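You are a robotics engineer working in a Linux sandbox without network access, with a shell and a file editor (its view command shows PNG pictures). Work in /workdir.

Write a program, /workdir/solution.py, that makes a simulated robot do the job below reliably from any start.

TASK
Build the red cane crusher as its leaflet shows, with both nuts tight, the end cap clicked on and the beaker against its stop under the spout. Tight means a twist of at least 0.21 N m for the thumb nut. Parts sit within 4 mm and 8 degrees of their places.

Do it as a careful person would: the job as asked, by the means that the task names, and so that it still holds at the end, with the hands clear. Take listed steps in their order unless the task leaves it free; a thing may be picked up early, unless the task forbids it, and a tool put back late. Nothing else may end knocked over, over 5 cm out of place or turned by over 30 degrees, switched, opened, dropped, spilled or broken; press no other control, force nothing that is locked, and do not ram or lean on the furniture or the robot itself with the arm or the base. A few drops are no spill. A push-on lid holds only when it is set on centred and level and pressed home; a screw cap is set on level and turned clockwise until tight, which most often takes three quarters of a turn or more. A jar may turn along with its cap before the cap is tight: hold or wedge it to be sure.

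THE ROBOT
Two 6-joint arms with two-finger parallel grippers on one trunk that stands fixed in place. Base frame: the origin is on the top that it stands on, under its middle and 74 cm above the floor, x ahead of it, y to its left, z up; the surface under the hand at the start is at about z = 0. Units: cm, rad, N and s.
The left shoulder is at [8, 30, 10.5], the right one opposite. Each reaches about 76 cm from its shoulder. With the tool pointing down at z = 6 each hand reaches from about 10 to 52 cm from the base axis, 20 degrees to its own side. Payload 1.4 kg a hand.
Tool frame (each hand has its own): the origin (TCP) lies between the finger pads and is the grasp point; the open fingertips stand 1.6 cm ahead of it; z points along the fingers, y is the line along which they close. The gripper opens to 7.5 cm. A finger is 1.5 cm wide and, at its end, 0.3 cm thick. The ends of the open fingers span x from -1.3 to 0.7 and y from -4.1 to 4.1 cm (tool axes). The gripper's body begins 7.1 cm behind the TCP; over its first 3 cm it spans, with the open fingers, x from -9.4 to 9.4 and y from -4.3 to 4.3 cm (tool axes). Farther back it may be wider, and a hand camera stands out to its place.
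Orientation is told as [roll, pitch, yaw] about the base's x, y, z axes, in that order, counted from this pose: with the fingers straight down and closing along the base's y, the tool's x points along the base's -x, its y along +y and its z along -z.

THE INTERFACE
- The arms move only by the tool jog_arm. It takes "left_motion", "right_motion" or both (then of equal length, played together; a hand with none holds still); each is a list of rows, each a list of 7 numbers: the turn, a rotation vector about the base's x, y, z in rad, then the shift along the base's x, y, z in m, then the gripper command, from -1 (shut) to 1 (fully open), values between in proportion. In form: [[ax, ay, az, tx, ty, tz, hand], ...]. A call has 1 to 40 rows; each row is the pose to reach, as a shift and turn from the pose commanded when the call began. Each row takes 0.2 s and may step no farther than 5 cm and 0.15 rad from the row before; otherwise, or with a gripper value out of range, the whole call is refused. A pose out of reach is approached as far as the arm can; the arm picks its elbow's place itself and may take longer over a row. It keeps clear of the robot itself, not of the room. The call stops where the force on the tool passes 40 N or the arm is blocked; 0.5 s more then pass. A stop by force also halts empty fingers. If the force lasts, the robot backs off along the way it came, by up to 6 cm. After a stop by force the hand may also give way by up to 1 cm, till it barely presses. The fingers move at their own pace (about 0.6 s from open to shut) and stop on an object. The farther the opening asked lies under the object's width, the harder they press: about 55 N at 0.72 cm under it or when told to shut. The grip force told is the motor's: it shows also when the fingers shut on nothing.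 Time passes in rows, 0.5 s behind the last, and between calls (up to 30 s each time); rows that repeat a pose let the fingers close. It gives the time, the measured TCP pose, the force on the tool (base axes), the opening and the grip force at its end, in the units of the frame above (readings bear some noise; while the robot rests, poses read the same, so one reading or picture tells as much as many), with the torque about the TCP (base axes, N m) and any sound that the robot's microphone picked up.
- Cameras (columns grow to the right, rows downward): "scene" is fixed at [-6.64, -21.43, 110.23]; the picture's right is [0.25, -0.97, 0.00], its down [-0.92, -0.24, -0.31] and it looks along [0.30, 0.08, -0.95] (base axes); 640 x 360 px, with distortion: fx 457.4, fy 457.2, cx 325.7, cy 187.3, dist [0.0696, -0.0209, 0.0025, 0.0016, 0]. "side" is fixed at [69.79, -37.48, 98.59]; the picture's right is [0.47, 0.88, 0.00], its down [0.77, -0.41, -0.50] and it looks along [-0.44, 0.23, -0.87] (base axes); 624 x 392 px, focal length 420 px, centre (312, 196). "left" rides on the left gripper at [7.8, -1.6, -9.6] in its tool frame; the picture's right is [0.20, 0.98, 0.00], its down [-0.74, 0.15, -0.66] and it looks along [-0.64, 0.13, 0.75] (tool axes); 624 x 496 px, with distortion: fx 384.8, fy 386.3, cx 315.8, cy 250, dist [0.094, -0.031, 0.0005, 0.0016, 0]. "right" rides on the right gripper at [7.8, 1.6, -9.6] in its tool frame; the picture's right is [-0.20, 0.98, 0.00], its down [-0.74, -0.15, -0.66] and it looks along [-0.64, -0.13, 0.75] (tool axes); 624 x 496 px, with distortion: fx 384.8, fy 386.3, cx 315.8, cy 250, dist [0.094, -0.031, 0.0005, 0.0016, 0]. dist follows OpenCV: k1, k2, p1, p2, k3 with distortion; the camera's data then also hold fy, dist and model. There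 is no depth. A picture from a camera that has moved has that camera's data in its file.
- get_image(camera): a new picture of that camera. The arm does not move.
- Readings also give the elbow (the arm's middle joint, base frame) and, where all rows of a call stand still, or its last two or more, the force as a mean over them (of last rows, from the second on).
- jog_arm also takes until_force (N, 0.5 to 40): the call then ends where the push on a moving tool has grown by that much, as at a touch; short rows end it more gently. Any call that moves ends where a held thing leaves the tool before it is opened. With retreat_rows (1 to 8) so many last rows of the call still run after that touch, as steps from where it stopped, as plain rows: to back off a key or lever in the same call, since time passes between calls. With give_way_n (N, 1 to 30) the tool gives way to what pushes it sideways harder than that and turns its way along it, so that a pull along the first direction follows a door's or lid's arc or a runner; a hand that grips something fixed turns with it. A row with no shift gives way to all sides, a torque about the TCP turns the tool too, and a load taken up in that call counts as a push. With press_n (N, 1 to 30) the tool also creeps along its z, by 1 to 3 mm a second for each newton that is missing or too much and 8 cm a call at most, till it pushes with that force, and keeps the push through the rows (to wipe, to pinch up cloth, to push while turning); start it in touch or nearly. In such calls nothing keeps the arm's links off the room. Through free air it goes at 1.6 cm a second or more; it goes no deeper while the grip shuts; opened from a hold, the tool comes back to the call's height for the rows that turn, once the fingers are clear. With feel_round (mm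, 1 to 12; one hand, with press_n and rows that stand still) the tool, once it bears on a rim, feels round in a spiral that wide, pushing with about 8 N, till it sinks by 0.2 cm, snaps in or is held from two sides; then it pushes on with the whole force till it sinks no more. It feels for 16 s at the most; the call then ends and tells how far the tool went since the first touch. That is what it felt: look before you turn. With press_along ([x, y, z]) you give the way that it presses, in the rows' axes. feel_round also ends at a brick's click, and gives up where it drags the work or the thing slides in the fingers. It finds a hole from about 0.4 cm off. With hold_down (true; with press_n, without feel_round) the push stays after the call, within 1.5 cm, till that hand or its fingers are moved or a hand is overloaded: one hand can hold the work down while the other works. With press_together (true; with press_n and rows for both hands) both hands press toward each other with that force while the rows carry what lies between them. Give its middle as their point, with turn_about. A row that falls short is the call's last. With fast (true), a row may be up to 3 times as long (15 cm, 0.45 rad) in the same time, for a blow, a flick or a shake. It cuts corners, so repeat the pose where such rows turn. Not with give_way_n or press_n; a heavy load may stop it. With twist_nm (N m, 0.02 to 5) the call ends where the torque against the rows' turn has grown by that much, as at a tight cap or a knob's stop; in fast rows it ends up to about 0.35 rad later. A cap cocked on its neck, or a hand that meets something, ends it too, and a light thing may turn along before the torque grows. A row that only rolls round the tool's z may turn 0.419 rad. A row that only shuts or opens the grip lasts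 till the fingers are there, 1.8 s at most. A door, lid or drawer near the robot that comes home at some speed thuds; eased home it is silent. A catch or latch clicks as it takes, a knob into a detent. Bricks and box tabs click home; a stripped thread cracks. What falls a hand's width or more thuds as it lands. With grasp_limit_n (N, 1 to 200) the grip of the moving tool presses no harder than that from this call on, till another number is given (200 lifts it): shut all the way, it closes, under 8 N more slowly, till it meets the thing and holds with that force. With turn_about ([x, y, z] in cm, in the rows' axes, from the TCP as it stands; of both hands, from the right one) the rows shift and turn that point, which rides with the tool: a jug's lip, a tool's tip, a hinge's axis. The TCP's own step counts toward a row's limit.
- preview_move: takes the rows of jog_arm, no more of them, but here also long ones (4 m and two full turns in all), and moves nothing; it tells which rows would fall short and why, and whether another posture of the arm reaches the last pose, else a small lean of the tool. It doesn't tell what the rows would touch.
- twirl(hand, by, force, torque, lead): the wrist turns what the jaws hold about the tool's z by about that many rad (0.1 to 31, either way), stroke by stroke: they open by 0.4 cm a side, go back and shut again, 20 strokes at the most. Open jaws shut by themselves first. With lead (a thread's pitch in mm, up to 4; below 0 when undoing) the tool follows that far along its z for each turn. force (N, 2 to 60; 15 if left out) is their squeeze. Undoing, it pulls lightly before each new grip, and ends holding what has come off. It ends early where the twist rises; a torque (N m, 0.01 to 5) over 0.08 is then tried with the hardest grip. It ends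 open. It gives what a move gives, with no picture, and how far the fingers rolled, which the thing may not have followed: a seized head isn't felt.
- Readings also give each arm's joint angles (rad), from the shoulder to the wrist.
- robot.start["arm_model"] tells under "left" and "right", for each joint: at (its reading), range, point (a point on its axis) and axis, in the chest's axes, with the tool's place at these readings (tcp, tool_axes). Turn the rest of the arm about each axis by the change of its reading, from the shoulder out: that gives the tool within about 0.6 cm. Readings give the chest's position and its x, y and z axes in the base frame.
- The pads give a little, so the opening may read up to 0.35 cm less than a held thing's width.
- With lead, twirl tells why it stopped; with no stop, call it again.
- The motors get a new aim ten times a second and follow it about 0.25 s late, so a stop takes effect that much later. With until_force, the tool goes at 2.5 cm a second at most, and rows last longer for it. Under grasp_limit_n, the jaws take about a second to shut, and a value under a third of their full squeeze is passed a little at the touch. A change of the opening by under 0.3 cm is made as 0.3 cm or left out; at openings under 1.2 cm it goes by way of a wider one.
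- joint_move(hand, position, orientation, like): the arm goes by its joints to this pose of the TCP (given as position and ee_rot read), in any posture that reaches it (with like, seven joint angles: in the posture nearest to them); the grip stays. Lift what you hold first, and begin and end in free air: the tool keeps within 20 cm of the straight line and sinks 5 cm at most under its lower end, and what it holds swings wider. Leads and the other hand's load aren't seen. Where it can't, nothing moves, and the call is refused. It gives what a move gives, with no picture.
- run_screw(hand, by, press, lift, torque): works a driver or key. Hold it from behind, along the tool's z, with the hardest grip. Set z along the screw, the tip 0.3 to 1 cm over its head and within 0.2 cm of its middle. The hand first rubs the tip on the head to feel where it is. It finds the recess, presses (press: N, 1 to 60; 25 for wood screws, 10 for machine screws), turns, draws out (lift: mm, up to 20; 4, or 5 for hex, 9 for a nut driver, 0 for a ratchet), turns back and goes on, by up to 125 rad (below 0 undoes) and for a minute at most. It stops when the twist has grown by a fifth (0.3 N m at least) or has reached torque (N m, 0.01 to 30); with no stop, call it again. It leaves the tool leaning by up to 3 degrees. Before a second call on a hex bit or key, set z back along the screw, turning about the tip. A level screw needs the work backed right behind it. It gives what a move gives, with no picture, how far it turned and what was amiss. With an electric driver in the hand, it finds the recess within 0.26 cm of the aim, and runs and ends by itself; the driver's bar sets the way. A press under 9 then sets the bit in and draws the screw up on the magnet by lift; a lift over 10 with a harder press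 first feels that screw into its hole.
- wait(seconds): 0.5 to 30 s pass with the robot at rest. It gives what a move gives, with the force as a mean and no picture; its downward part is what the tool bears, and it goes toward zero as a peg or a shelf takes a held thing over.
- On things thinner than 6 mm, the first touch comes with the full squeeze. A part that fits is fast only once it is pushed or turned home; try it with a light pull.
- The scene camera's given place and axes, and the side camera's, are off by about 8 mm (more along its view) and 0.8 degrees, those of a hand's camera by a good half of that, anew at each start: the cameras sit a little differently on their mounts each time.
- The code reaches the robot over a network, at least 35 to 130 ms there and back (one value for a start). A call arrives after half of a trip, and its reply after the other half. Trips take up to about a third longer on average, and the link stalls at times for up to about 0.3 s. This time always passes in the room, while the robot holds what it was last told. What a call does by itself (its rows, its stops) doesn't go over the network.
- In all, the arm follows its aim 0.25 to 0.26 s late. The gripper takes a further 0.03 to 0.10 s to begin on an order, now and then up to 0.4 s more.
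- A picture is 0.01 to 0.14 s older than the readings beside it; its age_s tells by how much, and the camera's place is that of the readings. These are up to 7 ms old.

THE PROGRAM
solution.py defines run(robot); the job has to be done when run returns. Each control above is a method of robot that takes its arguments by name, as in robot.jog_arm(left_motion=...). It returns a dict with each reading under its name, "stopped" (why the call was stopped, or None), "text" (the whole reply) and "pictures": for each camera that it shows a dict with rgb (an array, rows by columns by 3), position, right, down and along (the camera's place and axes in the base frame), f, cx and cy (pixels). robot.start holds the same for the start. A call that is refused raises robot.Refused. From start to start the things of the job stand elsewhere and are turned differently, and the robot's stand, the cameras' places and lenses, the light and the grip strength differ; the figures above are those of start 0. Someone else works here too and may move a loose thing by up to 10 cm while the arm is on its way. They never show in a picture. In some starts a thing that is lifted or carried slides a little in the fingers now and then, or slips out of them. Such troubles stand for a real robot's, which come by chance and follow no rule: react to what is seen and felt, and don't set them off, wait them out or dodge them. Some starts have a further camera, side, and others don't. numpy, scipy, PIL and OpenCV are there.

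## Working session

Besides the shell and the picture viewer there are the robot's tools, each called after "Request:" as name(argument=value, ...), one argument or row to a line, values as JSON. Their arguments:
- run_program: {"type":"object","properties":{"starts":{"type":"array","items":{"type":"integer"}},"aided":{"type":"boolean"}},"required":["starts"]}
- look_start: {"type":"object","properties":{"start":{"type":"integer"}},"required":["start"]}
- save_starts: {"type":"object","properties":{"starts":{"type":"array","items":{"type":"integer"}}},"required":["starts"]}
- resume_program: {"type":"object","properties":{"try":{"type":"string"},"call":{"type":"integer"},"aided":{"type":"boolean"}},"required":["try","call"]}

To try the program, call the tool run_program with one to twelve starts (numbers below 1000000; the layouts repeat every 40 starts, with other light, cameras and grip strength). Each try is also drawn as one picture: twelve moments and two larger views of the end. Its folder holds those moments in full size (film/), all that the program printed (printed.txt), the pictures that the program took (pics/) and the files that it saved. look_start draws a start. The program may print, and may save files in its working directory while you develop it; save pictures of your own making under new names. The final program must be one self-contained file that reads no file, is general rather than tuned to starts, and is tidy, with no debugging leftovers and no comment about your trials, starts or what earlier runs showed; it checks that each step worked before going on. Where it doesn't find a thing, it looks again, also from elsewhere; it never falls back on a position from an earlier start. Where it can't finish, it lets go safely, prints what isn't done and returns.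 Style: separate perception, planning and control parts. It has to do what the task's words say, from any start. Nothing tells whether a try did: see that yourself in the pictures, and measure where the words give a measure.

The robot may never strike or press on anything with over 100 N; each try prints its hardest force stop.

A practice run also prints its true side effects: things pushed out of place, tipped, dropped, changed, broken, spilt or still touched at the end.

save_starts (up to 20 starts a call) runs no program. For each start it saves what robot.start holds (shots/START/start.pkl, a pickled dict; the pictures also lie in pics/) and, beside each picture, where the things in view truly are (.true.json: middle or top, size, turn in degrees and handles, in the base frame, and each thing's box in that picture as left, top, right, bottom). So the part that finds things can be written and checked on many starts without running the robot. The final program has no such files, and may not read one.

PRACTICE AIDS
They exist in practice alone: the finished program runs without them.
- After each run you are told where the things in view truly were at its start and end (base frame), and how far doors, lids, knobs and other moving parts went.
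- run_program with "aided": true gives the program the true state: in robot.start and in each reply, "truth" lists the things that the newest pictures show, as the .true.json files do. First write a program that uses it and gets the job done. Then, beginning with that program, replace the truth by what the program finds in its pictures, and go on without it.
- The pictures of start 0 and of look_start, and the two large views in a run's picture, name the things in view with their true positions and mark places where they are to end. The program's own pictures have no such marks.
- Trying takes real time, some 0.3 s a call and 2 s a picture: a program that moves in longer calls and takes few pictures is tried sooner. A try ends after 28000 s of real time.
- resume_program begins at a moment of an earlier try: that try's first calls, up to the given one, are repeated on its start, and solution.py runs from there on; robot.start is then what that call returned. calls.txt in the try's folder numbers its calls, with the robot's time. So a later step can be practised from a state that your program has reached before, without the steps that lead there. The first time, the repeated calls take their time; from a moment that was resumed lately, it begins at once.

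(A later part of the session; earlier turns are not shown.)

View /workdir/tmp/b.png

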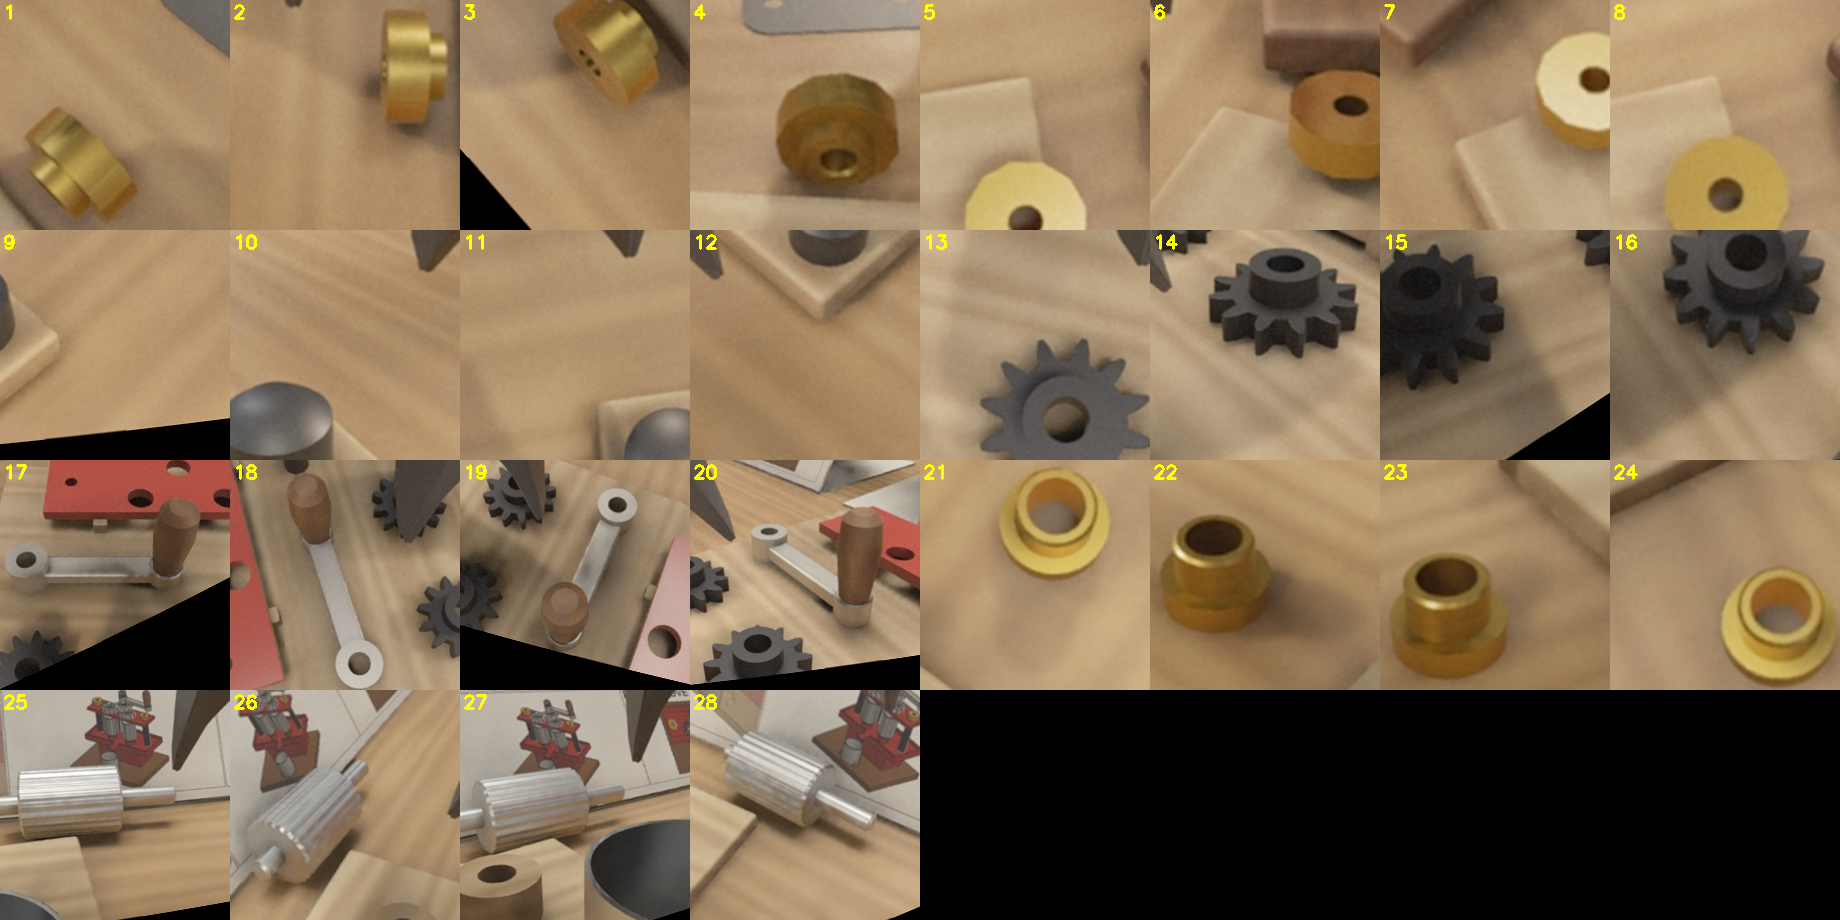

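View /workdir/tmp/a.png

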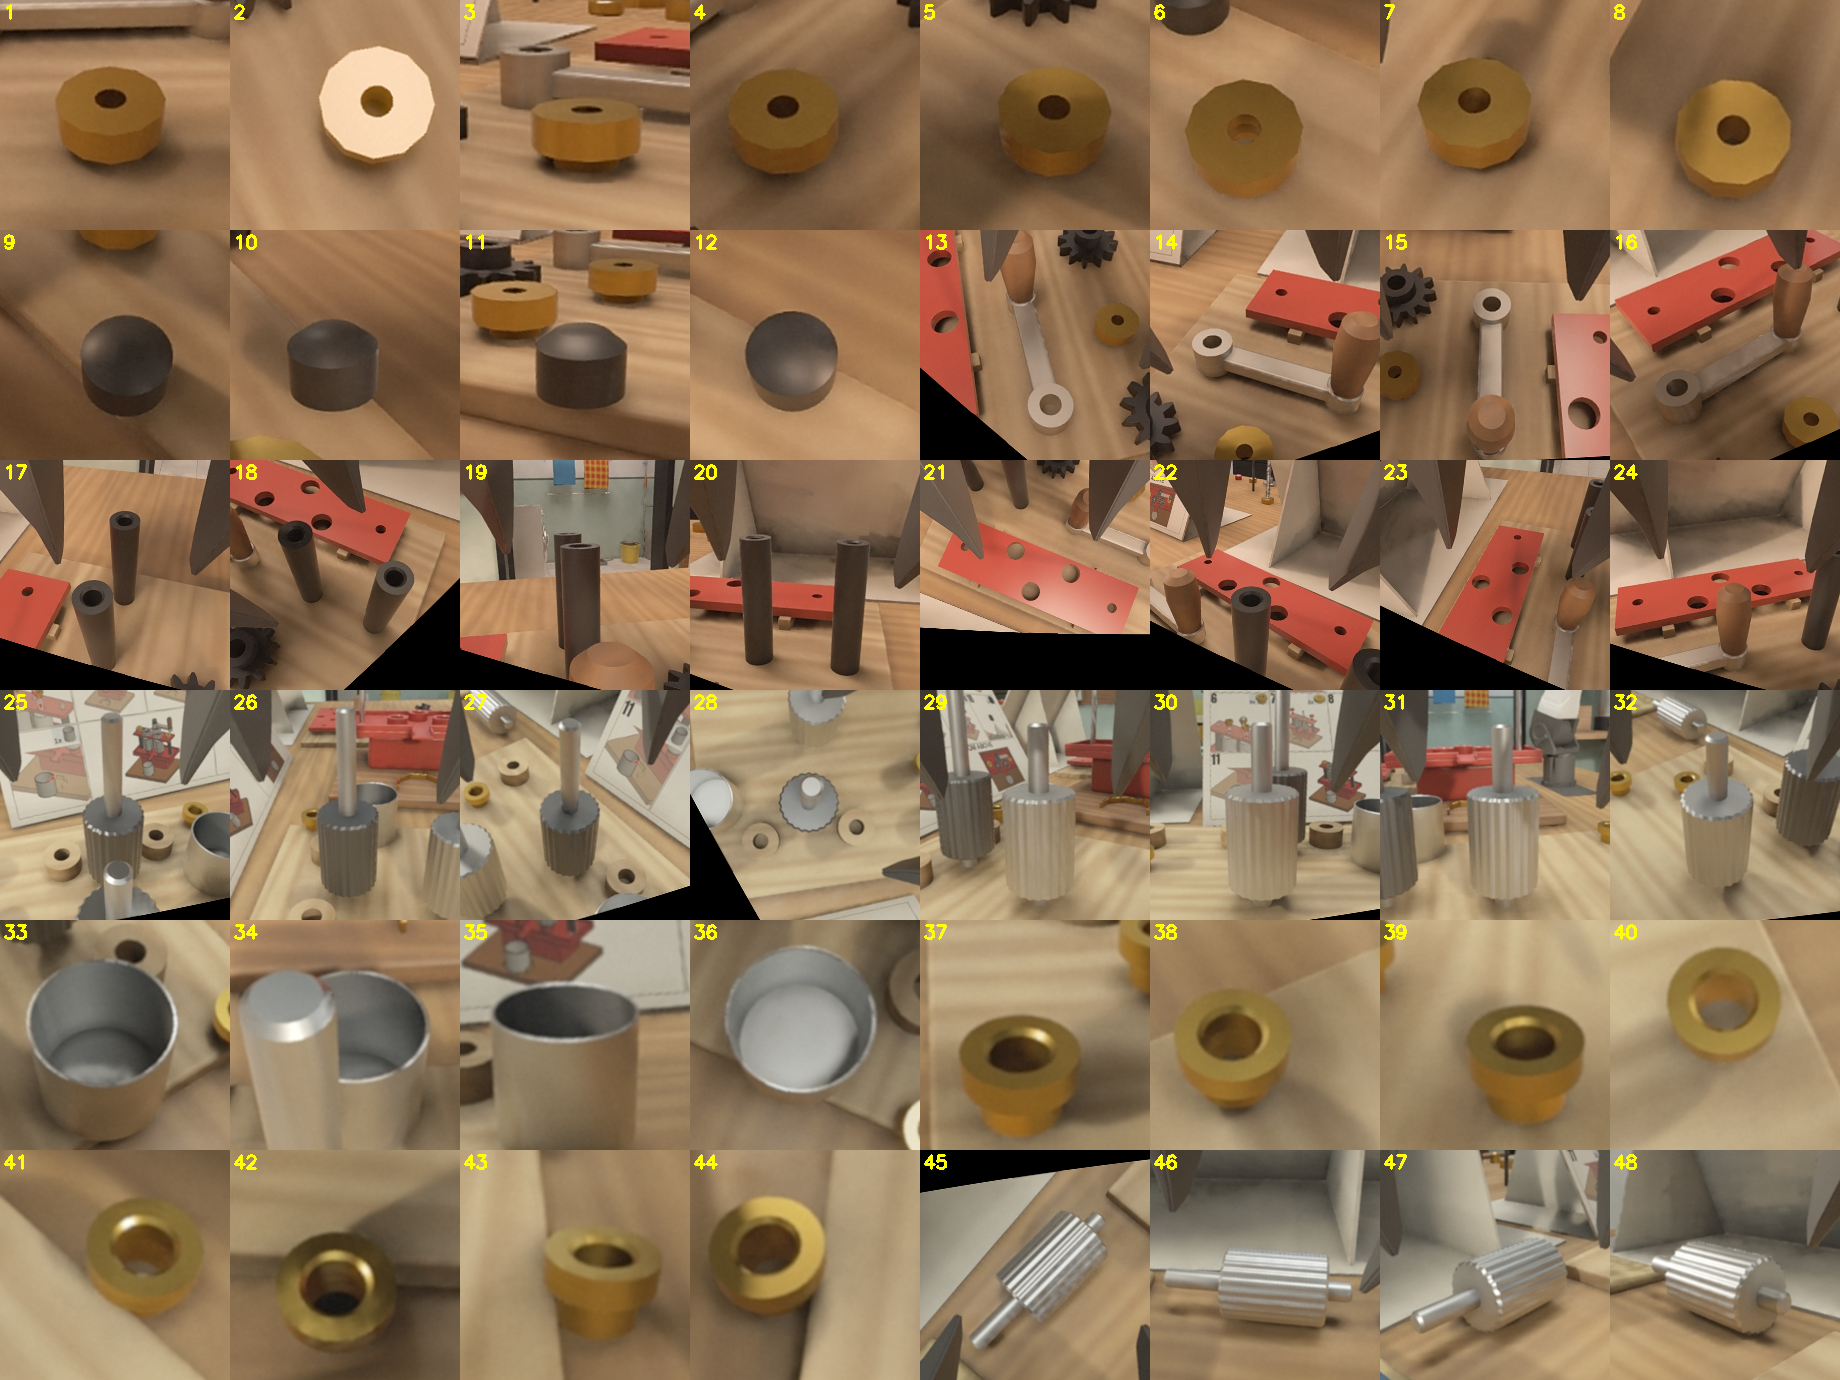

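```bash
cd /workdir; cat > src/c_shape.py <<'E'
# ======================================================================================================================
# The kit
# ======================================================================================================================

class Shape:
    """A part as solids: `rough` ones to keep clear of, `fine` ones whose edges are matched with pictures."""

    def __init__(self, fine, rough=None, rings=(), pitch=0.16):
        self.fine, self.rough, self.pitch = fine, rough or fine, pitch
        rows = np.concatenate([edge for solid in fine for edge in self._edges_of(solid)])
        turn = np.linspace(0, 2 * np.pi, 8, endpoint=False)[:, None] + np.pi / 8
        around = np.cos(turn) * rows[:, None, 6:9] + np.sin(turn) * np.cross(rows[:, 3:6], rows[:, 6:9])[:, None]
        free = ~np.any([solid.holds(rows[:, None, :3] + 0.04 * around) for solid in fine], 0)
        rows[:, 6:9] = unit((around * free[..., None]).sum(1))
        rows = rows[np.isin(free.sum(1), (1, 2, 3, 5, 6, 7))]
        for radius, z in rings:
            ring = self._ring((0, 0), radius, z)
            ring[:, 6:9] = Z * (1 if z > 0 else -1)
            rows = np.r_[rows, ring]
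        self.creases = rows
        self.middle = (rows[:, :3].min(0) + rows[:, :3].max(0)) / 2
        self.size = norm(rows[:, :3] - self.middle).max()

    def _ring(self, middle, radius, z):
        count = max(14, int(2 * np.pi * radius / self.pitch))
        out = heading(np.arange(count) * 2 * np.pi / count)
        return np.c_[(*middle, z) + radius * out, np.cross(Z, out), out, np.full(count, 2 * np.pi * radius / count)]

    def _line(self, a, b, out):
        count = int(norm(b - a) / self.pitch + 0.013) + 1
        share = (np.arange(count)[:, None] + 0.5) / count
        return np.c_[a + (b - a) * share, np.tile([*unit(b - a), *out, norm(b - a) / count], (count, 1))]

    @staticmethod
    def _placed(rows, t):
        return np.c_[carry(t, rows[:, :3]), rows[:, 3:6] @ t[:3, :3].T, rows[:, 6:9] @ t[:3, :3].T, rows[:, 9]]

    def _edges_of(self, solid):
        circles = list(solid.bores) + [(0, 0, solid.half[0])] * solid.round
        edges = [self._ring((x, y), r, end * solid.half[2]) for x, y, r in circles for end in (-1, 1)]
        if not solid.round:
            for axis, a, b in itertools.product(range(3), (-1, 1), (-1, 1)):
                ends = [np.roll([end, a, b], axis) * solid.half for end in (-1, 1)]
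                edges.append(self._line(*ends, np.roll(Y, axis)))
        return [self._placed(rows, solid.at) for rows in edges]

    def edges(self, eye):
        """Rows (point, tangent, outward direction, length) of the creases and of the outlines seen from `eye`."""
        rows = [self.creases]
        for solid in self.fine:
            if solid.round:
                x, y, _ = carry(inverse(solid.at), eye)
                swing = np.arccos(min(1.0, solid.half[0] / np.hypot(x, y)))
                for out in heading(np.arctan2(y, x) + np.array([-swing, swing])):
                    ends = [out * solid.half[0] + end * solid.half[2] * Z for end in (-1, 1)]
                    rows.append(self._placed(self._line(*ends, out), solid.at))
        return np.concatenate(rows)


E
cat > src/d_sight.py <<'E'
# ======================================================================================================================
# Perception: matching shapes with pictures
# ======================================================================================================================

def doubt(turn, shift):
    """A covariance of a pose from the spreads of its turn and of its shift."""
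    return np.diag(np.r_[np.ones(3) * turn, np.ones(3) * shift] ** 2)


@dataclass(eq=False)
class Frame:
    """An uncertain pose, told in its parent's frame."""
    at: np.ndarray
    cov: np.ndarray
    parent: "Frame" = None

    def world(self):
        return self.parent.world() @ self.at if self.parent else self.at

    def chain(self):
        return [self] + (self.parent.chain() if self.parent else [])


def sample(image, pixels):
    flat = pixels.reshape(len(pixels), -1, 2).astype(np.float32)
    values = cv2.remap(image, flat, None, cv2.INTER_LINEAR, borderMode=cv2.BORDER_REPLICATE)
    return values.reshape(pixels.shape[:-1] + image.shape[2:])


class Picture:
    """A picture with its lens, its camera's frame and the balls of the robot that may hide things in it."""

    def __init__(self, shot, frame, robot_balls):
        self.rgb, self.frame, self.robot_balls = shot["rgb"], frame, robot_balls
        self.focal = np.array([shot["f"], shot.get("fy", shot["f"])])
        self.centre = np.array([shot["cx"], shot["cy"]])
        self.dist = np.array(shot.get("dist", np.zeros(5)), float)
        self.size = np.array(self.rgb.shape[1::-1])
        self._tones = self._ridges = None

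    def eye(self):
        return self.frame.world()[:3, 3]

    def project(self, points):
        """Pixels and depths of points."""
        local = carry(inverse(self.frame.world()), np.reshape(points, (-1, 3))).reshape(np.shape(points))
        x, y = np.moveaxis(np.clip(local[..., :2] / np.maximum(local[..., 2:], 0.5), -1.4, 1.4), -1, 0)
        k1, k2, p1, p2, k3 = self.dist
        r2 = x * x + y * y
        gain = 1 + r2 * (k1 + r2 * (k2 + r2 * k3))
        bent = np.stack([x * gain + 2 * p1 * x * y + p2 * (r2 + 2 * x * x),
                         y * gain + 2 * p2 * x * y + p1 * (r2 + 2 * y * y)], -1)
        return bent * self.focal + self.centre, local[..., 2]

    def slopes(self, pixels):
        """x / z and y / z in the camera's frame for pixels."""
        lens = np.array([[self.focal[0], 0, self.centre[0]], [0, self.focal[1], self.centre[1]], [0, 0, 1]])
        return cv2.undistortPoints(np.array(pixels, float).reshape(-1, 1, 2), lens, self.dist)[:, 0]

    def on_level(self, pixels, z):
        """Where the rays of pixels meet the level z."""
        rays = np.c_[self.slopes(pixels), np.ones(len(pixels))] @ self.frame.world()[:3, :3].T
        return self.eye() + rays * ((z - self.eye()[2]) / np.minimum(rays[:, 2:], -1e-3))

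    def shows(self, points, border=4, pad=0.18):
        """Which points lie in the picture and not behind the robot."""
        pixels, depth = self.project(points)
        seen = (depth > 3) & np.all((pixels > border) & (pixels < self.size - 1 - border), -1)
        middles, radii = self.robot_balls
        balls, rays = middles - self.eye(), points[seen] - self.eye()
        along = unit(rays) @ balls.T
        behind = ((dot(balls, balls) - along ** 2 < (radii + pad) ** 2) & (along > 0) & (along < norm(rays, True))
                  & (norm(balls) > radii + 2.5))
        seen[seen] = ~behind.any(1)
        return seen

    def tones(self):
        """Log brightness and two log colour ratios, smoothed."""
        if self._tones is None:
            mix = np.array([[0.3, 0.5, 0.2], [1.3, -1.3, 0.0], [0.45, 0.45, -0.9]], np.float32)
            tones = np.log(self.rgb.astype(np.float32) + 22) @ mix.T
            self._tones = cv2.GaussianBlur(tones, (0, 0), 0.8)
        return self._tones

    def ridges(self):
        """Each pixel's edge as a vector at twice its angle, of a length that levels off at one."""
        if self._ridges is None:
            gx, gy = (cv2.Scharr(self.tones(), cv2.CV_32F, d, 1 - d, scale=1 / 32) for d in (1, 0))
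            xx, yy, xy = (cv2.GaussianBlur(dot(a, b), (0, 0), 0.7) for a, b in ((gx, gx), (gy, gy), (gx, gy)))
            floor = max(0.022 ** 2, 3 * np.percentile((xx + yy)[::4, ::4], 30))
            around = cv2.GaussianBlur(xx + yy, (0, 0), 2.5)
            self._ridges = np.dstack([xx - yy, 2 * xy]) / (floor + 0.6 * (xx + yy) + 0.6 * around)[..., None]
        return self._ridges

    def forget(self):
        self._tones = self._ridges = None


def unhidden(points, eye, solids):
    """Which points no solid hides from the eye."""
    seen = np.ones(len(points), bool)
    if len(points):
        middle = points.mean(0)
        reach, sight = norm(points - middle).max(), middle - eye
        for solid in solids:
            offset = solid.at[:3, 3] - eye
            if norm(offset - sight * np.clip(offset @ sight / (sight @ sight), 0, 1)) < reach + norm(solid.half):
                enter, leave = solid.span(eye, points - eye)
                seen &= ~((enter < leave - 1e-6) & (enter < 1) & (leave > 0))
    return seen


class Outline:
    """The edges of a shape that a picture should show."""

    def __init__(self, picture, shape, frame, screens=()):
        self.picture, self.frame = picture, frame
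        at = frame.world()
        eye = carry(inverse(at), picture.eye())
        rows = shape.edges(eye)
        stride = max(1, int(2.5 * norm(eye - shape.middle) / picture.focal[0] / shape.pitch))
        rows = rows[::stride]
        rows = rows[unhidden(rows[:, :3] + 0.025 * rows[:, 6:9], eye, shape.fine)]
        whole = len(rows)
        points = carry(at, rows[:, :3] + 0.025 * rows[:, 6:9])
        seen = picture.shows(points)
        seen[seen] = unhidden(points[seen], picture.eye(), screens)
        self.rows, self.share = rows[seen], seen.sum() / max(whole, 1)
        self.stride = stride

    def lay(self):
        """Points, pixels, normals in the picture and weights of the edge samples, as the frames stand now."""
        at = self.frame.world()
        points = carry(at, self.rows[:, :3])
        pixels, _ = self.picture.project(points)
        along = (self.picture.project(points + 0.01 * self.rows[:, 3:6] @ at[:3, :3].T)[0] - pixels) / 0.01
        weights = np.minimum(1.0, norm(along) * self.rows[:, 9] * self.stride / 4)
        return points, pixels, unit(along)[:, ::-1] * [1, -1], weights

    def scores(self, reach=0, step=1.0):
        """The summed edge response for each shift in the picture, on a square of `reach` steps, and the weight."""
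        _, pixels, normals, weights = self.lay()
        if not len(pixels):
            return np.zeros((2 * reach + 1,) * 2, np.float32), 0.0
        steps = np.arange(-reach, reach + 1) * step
        found = sample(self.picture.ridges(), pixels[:, None] + lattice(steps, steps)[:, ::-1])
        twice = np.c_[normals[:, 0] ** 2 - normals[:, 1] ** 2, 2 * normals.prod(1)] * weights[:, None]
        return np.einsum("nsk,nk->s", found, twice.astype(np.float32)).reshape(len(steps), -1), weights.sum()

    def misses(self, reach):
        """Points, normals and weights of the samples, with how many pixels off the nearest good edge lies."""
        points, pixels, normals, weights = self.lay()
        steps = np.arange(-reach - 1.0, reach + 1.25, 0.5)
        line = pixels[:, None] + steps[:, None] * normals[:, None]
        aside = 1.2 * normals[:, None, ::-1] * [1, -1]
        tones = sum(sample(self.picture.tones(), line + k * aside) for k in (-1, 0, 1)) / 3
        slope, steps = norm(tones[:, 2:] - tones[:, :-2]), steps[1:-1]
        peak = (slope[:, 1:-1] >= slope[:, :-2]) & (slope[:, 1:-1] > slope[:, 2:])
        merit = peak * np.sqrt(slope[:, 1:-1]) * np.exp(-0.8 * (steps[1:-1] / reach) ** 2)
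        row, k = np.arange(len(points)), merit.argmax(1) + 1
        before, top, after = (slope[row, k + d] for d in (-1, 0, 1))
        miss = steps[k] + 0.25 * (after - before) / np.maximum(2 * top - before - after, 1e-6)
        return points, normals, weights * peak.any(1) * top ** 2 / (top ** 2 + 0.025 ** 2), np.clip(miss, -9, 9)

    def pulls(self, points, normals):
        """For each frame on which the samples depend, how its step moves them along their normals (pixels)."""
        camera = self.picture.frame.world()
        local = carry(inverse(camera), points)
        rate = np.c_[normals, -dot(normals, local[:, :2]) / local[:, 2]] * self.picture.focal[0] / local[:, 2:]
        rate = rate @ camera[:3, :3].T
        mine, cameras = self.frame.chain(), self.picture.frame.chain()
        for frame in mine + cameras:
            sign = (frame in mine) - (frame in cameras)
            if sign:
                axes = frame.parent.world()[:3, :3] if frame.parent else np.eye(3)
                yield frame, sign * np.c_[np.cross(points - frame.world()[:3, 3], rate) @ axes, rate @ axes]


def agreement(outlines):
    """How well outlines lie on edges, from about 0 to 1, and how much edge there is to tell by."""
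    total, weight = np.sum([(0.0, 0.0)] + [(s[0, 0], w) for s, w in (o.scores() for o in outlines)], 0)
    return total / (weight + 2), weight


def settle(outlines, priors=None, reaches=(4, 3, 2.5, 2, 2), keep=True):
    """Moves the frames so that the outlines lie on edges. With `keep`, what was learnt goes into their covariances."""
    outlines = [o for o in outlines if len(o.rows) > 3]
    frames = list(dict.fromkeys(f for o in outlines for f in o.frame.chain() + o.picture.frame.chain()))
    frames = [f for f in frames if f.cov is not None]
    priors = {f: (priors or {}).get(f, f.at) for f in frames}
    slots = {f: np.arange(6) + 6 * k for k, f in enumerate(frames)}
    for reach in reaches if frames else ():
        rates, weights, misses = [], [], []
        for outline in outlines:
            points, normals, weight, miss = outline.misses(reach)
            rate = np.zeros((len(points), 6 * len(frames)))
            for frame, pull in outline.pulls(points, normals):
                if frame in slots:
                    rate[:, slots[frame]] = pull
            rates.append(rate), misses.append(miss), weights.append(weight / (1 + weight.sum() / 150))
        rates, weights, misses = (np.concatenate(a) for a in (rates, weights, misses))
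        stiffness = sparse.block_diag([np.linalg.inv(f.cov) for f in frames]).toarray()
        back = stiffness @ np.concatenate([step_between(f.at, priors[f]) for f in frames])
        step = np.zeros(len(back))
        for width in (0.6, 0.4, 0.3):
            trust = weights / (1 + ((misses - rates @ step) / (width * reach)) ** 2) ** 1.5
            knowledge = stiffness + rates.T @ (rates * trust[:, None])
            step = np.linalg.solve(knowledge, back + rates.T @ (trust * misses))
        for frame in frames:
            frame.at = nudged(frame.at, step[slots[frame]])
    if keep and frames:
        cov = np.linalg.inv(knowledge)
        for frame in frames:
            frame.cov = cov[np.ix_(slots[frame], slots[frame])]


E
cat > dev/dims.py <<'E'
import sys,pickle;sys.path.insert(0,'/workdir/dev');sys.path.insert(0,'/workdir')
import cal
from mont import mont
exec(''.join(open('/workdir/src/'+f).read() for f in('a_geom.py','b_arm.py','c_shape.py','d_sight.py')))
np.set_printoptions(precision=3,suppress=True,linewidth=170)
def picture(v,cov):
    h=v['cam'];C=v['C']
    balls=[]
    for k in HANDS:
        p,R=cal.truefk(C,k,v['last']);balls.append(arm_balls(k,joints_for(k,pose(p,R)),hand_balls(k,v['last'][k+'_opening'])))
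    return Picture(dict(rgb=v['rgb'],f=v['K'][0,0],fy=v['K'][1,1],cx=v['K'][0,2],cy=v['K'][1,2],dist=v['dist']),Frame(pose(v['c'],v['R']),cov),tuple(np.concatenate(b) for b in zip(*balls)))
def draw(o,size=300,pad=1.15,mark=True):
    pts,px,n,w=o.lay();c=(px.min(0)+px.max(0))/2;half=max(12,(px.max(0)-px.min(0)).max()/2*pad);k=size/2/half
    M=np.array([[-k,0,size/2+k*c[0]],[0,-k,size/2+k*c[1]]]);im=cv2.warpAffine((255*(o.picture.rgb[:,:,::-1]/255.)**0.8).astype(np.uint8),M,(size,size),flags=cv2.INTER_CUBIC)
    if mark:
        for p in px@M[:,:2].T+M[:,2]: cv2.circle(im,tuple(np.round(p*16).astype(int)),12,(255,255,0),-1,cv2.LINE_AA,4)
    return im
def snap(o,reach):
    s,w=o.scores(reach,1.0);s=cv2.GaussianBlur(s,(0,0),1.0);iy,ix=np.unravel_index(s.argmax(),s.shape);return np.array([ix-reach,iy-reach])
def fitdims(build,P,fixed,insts,its=14,r0=4):
    """insts: list of (frame, pictures, screens)"""
    names=[k for k in P if k not in fixed];P=dict(P);P0=dict(P)
    frames=list(dict.fromkeys([f for f,_,_ in insts]+[p.frame for _,ps,_ in insts for p in ps]));pri={f:f.at for f in frames};n=len(names);sl={f:np.arange(6)+n+6*k for k,f in enumerate(frames)}
    for it in range(its):
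        reach=max(1.6,r0*0.85**it);S=build(P);Sd=[build({**P,k:P[k]+1e-4}) for k in names];J=[];W=[];M=[];O=[]
        for f,ps,scr in insts:
            for p in ps:
                o=Outline(p,S,f,scr)
                if len(o.rows)<6: continue
                O.append(o);eye=carry(inverse(f.world()),p.eye());rows=S.edges(eye)
                from scipy.spatial import cKDTree
                idx=cKDTree(rows[:,:6]).query(o.rows[:,:6])[1]
                pts,nr,w,m=o.misses(reach);j=np.zeros((len(w),n+6*len(frames)))
                for fr,pl in o.pulls(pts,nr):
                    j[:,sl[fr]]=pl
                    if fr is f: rate=pl[:,3:]@f.at[:3,:3]
                for k,s in enumerate(Sd):
                    r2=s.edges(eye);r2=r2[idx] if len(r2)==len(rows) else r2[cKDTree(r2[:,:6]).query(o.rows[:,:6])[1]]
                    j[:,k]=dot(rate,np.clip((r2[:,:3]-o.rows[:,:3])/1e-4,-15,15))
                J.append(j);W.append(w);M.append(m)
        J,W,M=map(np.concatenate,(J,W,M));K=sparse.block_diag([np.eye(n)/0.3**2]+[np.linalg.inv(f.cov) for f in frames]).toarray()
        b=K@np.concatenate([[P0[k]-P[k] for k in names]]+[step_between(f.at,pri[f]) for f in frames]);st=np.zeros(len(b))
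        for wd in(.6,.4,.3):
            t=W/(1+((M-J@st)/(wd*reach))**2)**1.5;H=K+J.T@(J*t[:,None]);st=np.linalg.solve(H,b+J.T@(t*M))
        for k,nm in enumerate(names): P[nm]+=st[k]
        for f in frames: f.at=nudged(f.at,st[sl[f]])
    sd=np.sqrt(np.diag(np.linalg.inv(H)))
    print(' '.join(f'{k}={P[k]:.3f}({sd[i]*1000:.0f})' for i,k in enumerate(names)),'| med px %.2f'%np.median(np.abs(M[W>0.3])),'agree %.2f'%agreement(O)[0])
    for f,_,_ in insts: print('   at',f.at[:3,3],'yaw %.1f'%(yaw_of(f.at)/DEG),'z',f.at[:3,2])
    return P,O
def place(shape,frame,pics,yaws=(0,),span=1.0,screens=(),zs=(0,)):
    best=(-9,None);sh=lattice(np.arange(-span,span+.01,.07),np.arange(-span,span+.01,.07),zs);at=frame.at
    for y in yaws:
        frame.at=pose(at[:3,3],rot_about(Z,y)@at[:3,:3]);tot=0;wt=0
        for p in pics:
            o=Outline(p,shape,frame,screens);c=carry(frame.at,shape.middle);d=p.project(c+sh)[0]-p.project(c)[0];R=int(np.abs(d).max()/1.5)+1
            s,w=o.scores(R,1.5);tot=tot+sample(cv2.GaussianBlur(s,(0,0),0.8),(d/1.5+R)[:,None])[:,0];wt+=w
        if tot.max()/wt>best[0]: best=(tot.max()/wt,shifted(frame.at,sh[tot.argmax()]))
    frame.at=best[1];return best[0]
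def loadv(run,s,sf=False):
    C=pickle.load(open(f'/workdir/tmp/C{s}.pkl','rb'));V=cal.views(run)[0] if sf else cal.calviews(run,C)
    for v in V: v['C']=C
    return V
E
cat > tmp/d1.py <<'E'
exec(open('/workdir/dev/dims.py').read())
V=loadv('runs/008_start7',7)
def pics(k): return [picture(v,doubt(0.1*DEG,0.07)) for v in V[4*k:4*k+4]]
ims=[]
def go(name,build,P,fixed,inst,yaws=(0,),span=0.8,**k):
    I=[]
    for kk,p in inst:
        f=Frame(pose(p) if len(p)==3 else p,doubt([0.4*DEG,0.4*DEG,0.1],[.5,.5,.15]));ps=sum([pics(a) for a in np.atleast_1d(kk)],[]);print(name,'%.2f'%place(build(P),f,ps,yaws,span),end=' ');I.append((f,ps,()))
    P,O=fitdims(build,P,fixed,I,**k)
    for o in O[:4]: ims.append(draw(o,230))
go('nut',lambda p:Shape([tube(p['rc'],0,p['hc'],bore=p['b']),tube(p['r'],p['hc'],p['h'],bore=p['b'])]),dict(rc=.85,hc=.45,r=1.47,h=1.5,b=.42),['rc'],[(0,(28,-40,1.2)),(1,(22,-38,1.2))])
go('cap',lambda p:Shape([tube(p['r'],0,p['h'])]),dict(r=1.17,h=1.35),[],[(2,(18.5,-42,1.2))])
go('bush',lambda p:Shape([tube(p['rc'],0,p['hc'],bore=p['b']),tube(p['r'],p['hc'],p['h'],bore=p['b'])],rings=[(p['cs'],p['h'])]),dict(rc=.85,hc=1.1,r=1.25,h=1.7,b=.6,cs=.75),[],[(9,(29.9,24.7,1.2))])
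go('sleeve',lambda p:Shape([tube(p['r'],0,p['h'],bore=p['b'])]),dict(r=.95,h=8.3,b=.5),[],[(4,(34.4,-51,1.2)),(4,(34.2,-56.8,1.2))],span=.4)
roll=lambda p:Shape([tube(p['s'],0,p['z0']),tube(p['r'],p['z0'],p['z1']),tube(p['s'],p['z1'],p['h'])])
go('long',roll,dict(s=.57,z0=1.7,z1=7.7,r=2.1,h=14.4),[],[(6,(36.5,8.3,1.2))],span=.3,r0=6)
go('short',roll,dict(s=.57,z0=1.7,z1=7.7,r=2.1,h=11.3),[],[(7,(29.2,10.4,1.2))],span=.3,r0=6)
a=heading(175*DEG);go('lying',roll,dict(s=.57,z0=1.7,z1=7.7,r=2.1,h=11.3),[],[(11,pose(np.array([44.4,33.7,2.13])-5.65*a,rot_onto(Z,a)))],span=.3,r0=6)
go('beaker',lambda p:Shape([tube(p['r'],0,p['f']),tube(p['r'],p['f'],p['h'],bore=p['b'])]),dict(r=2.5,f=.15,h=4.8,b=2.36),['f'],[(8,(34.4,.1,1.2))],span=.3)
go('plate',lambda p:Shape([block((-p['l'],p['l']),(-p['w'],p['w']),(0,p['t']),bores=[(-p['sx'],p['sy'],p['sr']),(p['sx'],p['sy'],p['sr']),(-p['fx'],p['fy'],p['r']),(p['fx'],p['fy'],p['r']),(0,p['ry'],p['r'])])],pitch=.25),dict(l=10,w=3,t=.8,sx=8,sy=0.01,sr=.45,fx=2.6,fy=-1.6,ry=1.6,r=.9),[],[((5,3),pose((42,-46.1,2.2),rot_about(Z,-92*DEG)))],span=.3,r0=6)
mont(ims,8)
E
python3 tmp/d1.py
```

```text
nut 0.22 nut 0.23 hc=0.415(67) r=1.408(7) h=1.379(65) b=0.399(7) | med px 0.38 agree 0.37
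   at [ 28.803 -40.181   1.252] yaw -0.0 z [ 0.001 -0.001  1.   ]
   at [ 22.086 -38.547   1.173] yaw 0.1 z [0.003 0.    1.   ]
cap 0.23 r=1.150(7) h=1.225(31) | med px 0.23 agree 0.34
   at [ 18.991 -42.061   1.249] yaw 0.4 z [ 0.005 -0.001  1.   ]
bush 0.17 rc=0.939(14) hc=1.080(42) r=1.187(8) h=1.593(38) b=0.635(10) cs=0.728(8) | med px 0.42 agree 0.31
   at [29.471 24.848  1.219] yaw 0.6 z [ 0.004 -0.001  1.   ]
sleeve 0.30 sleeve 0.29 r=0.942(3) h=8.318(47) b=0.506(15) | med px 0.23 agree 0.45
   at [ 34.367 -50.823   1.083] yaw 1.1 z [ 0.024 -0.006  1.   ]
   at [ 34.196 -56.752   1.164] yaw 0.4 z [ 0.024 -0.004  1.   ]
long 0.28 s=0.594(5) z0=1.573(119) z1=7.737(108) r=2.135(8) h=14.440(108) | med px 0.28 agree 0.39
   at [36.13   8.604  1.185] yaw -0.1 z [0.02  0.001 1.   ]
short 0.14 s=0.590(6) z0=1.365(52) z1=7.853(36) r=2.159(7) h=11.425(51) | med px 0.28 agree 0.35
   at [28.672 10.646  1.046] yaw 0.0 z [0.017 0.002 1.   ]
lying -0.03 s=0.742(10) z0=1.761(90) z1=7.746(80) r=2.055(12) h=11.285(85) | med px 0.46 agree 0.02
   at [50.218 33.394  2.072] yaw 82.7 z [-0.997  0.081  0.004]
beaker 0.22 r=2.392(9) h=4.791(300) b=2.400(12) | med px 0.42 agree 0.32
   at [34.086  0.262  0.865] yaw 1.7 z [0.007 0.001 1.   ]
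plate 0.17 l=10.009(30) w=3.009(11) t=0.995(14) sx=8.003(33) sy=0.113(26) sr=0.486(18) fx=2.765(16) fy=-1.680(15) ry=1.734(14) r=0.895(7) | med px 0.30 agree 0.32
   at [ 41.774 -45.827   1.967] yaw -91.4 z [-0.016 -0.001  1.   ]
```

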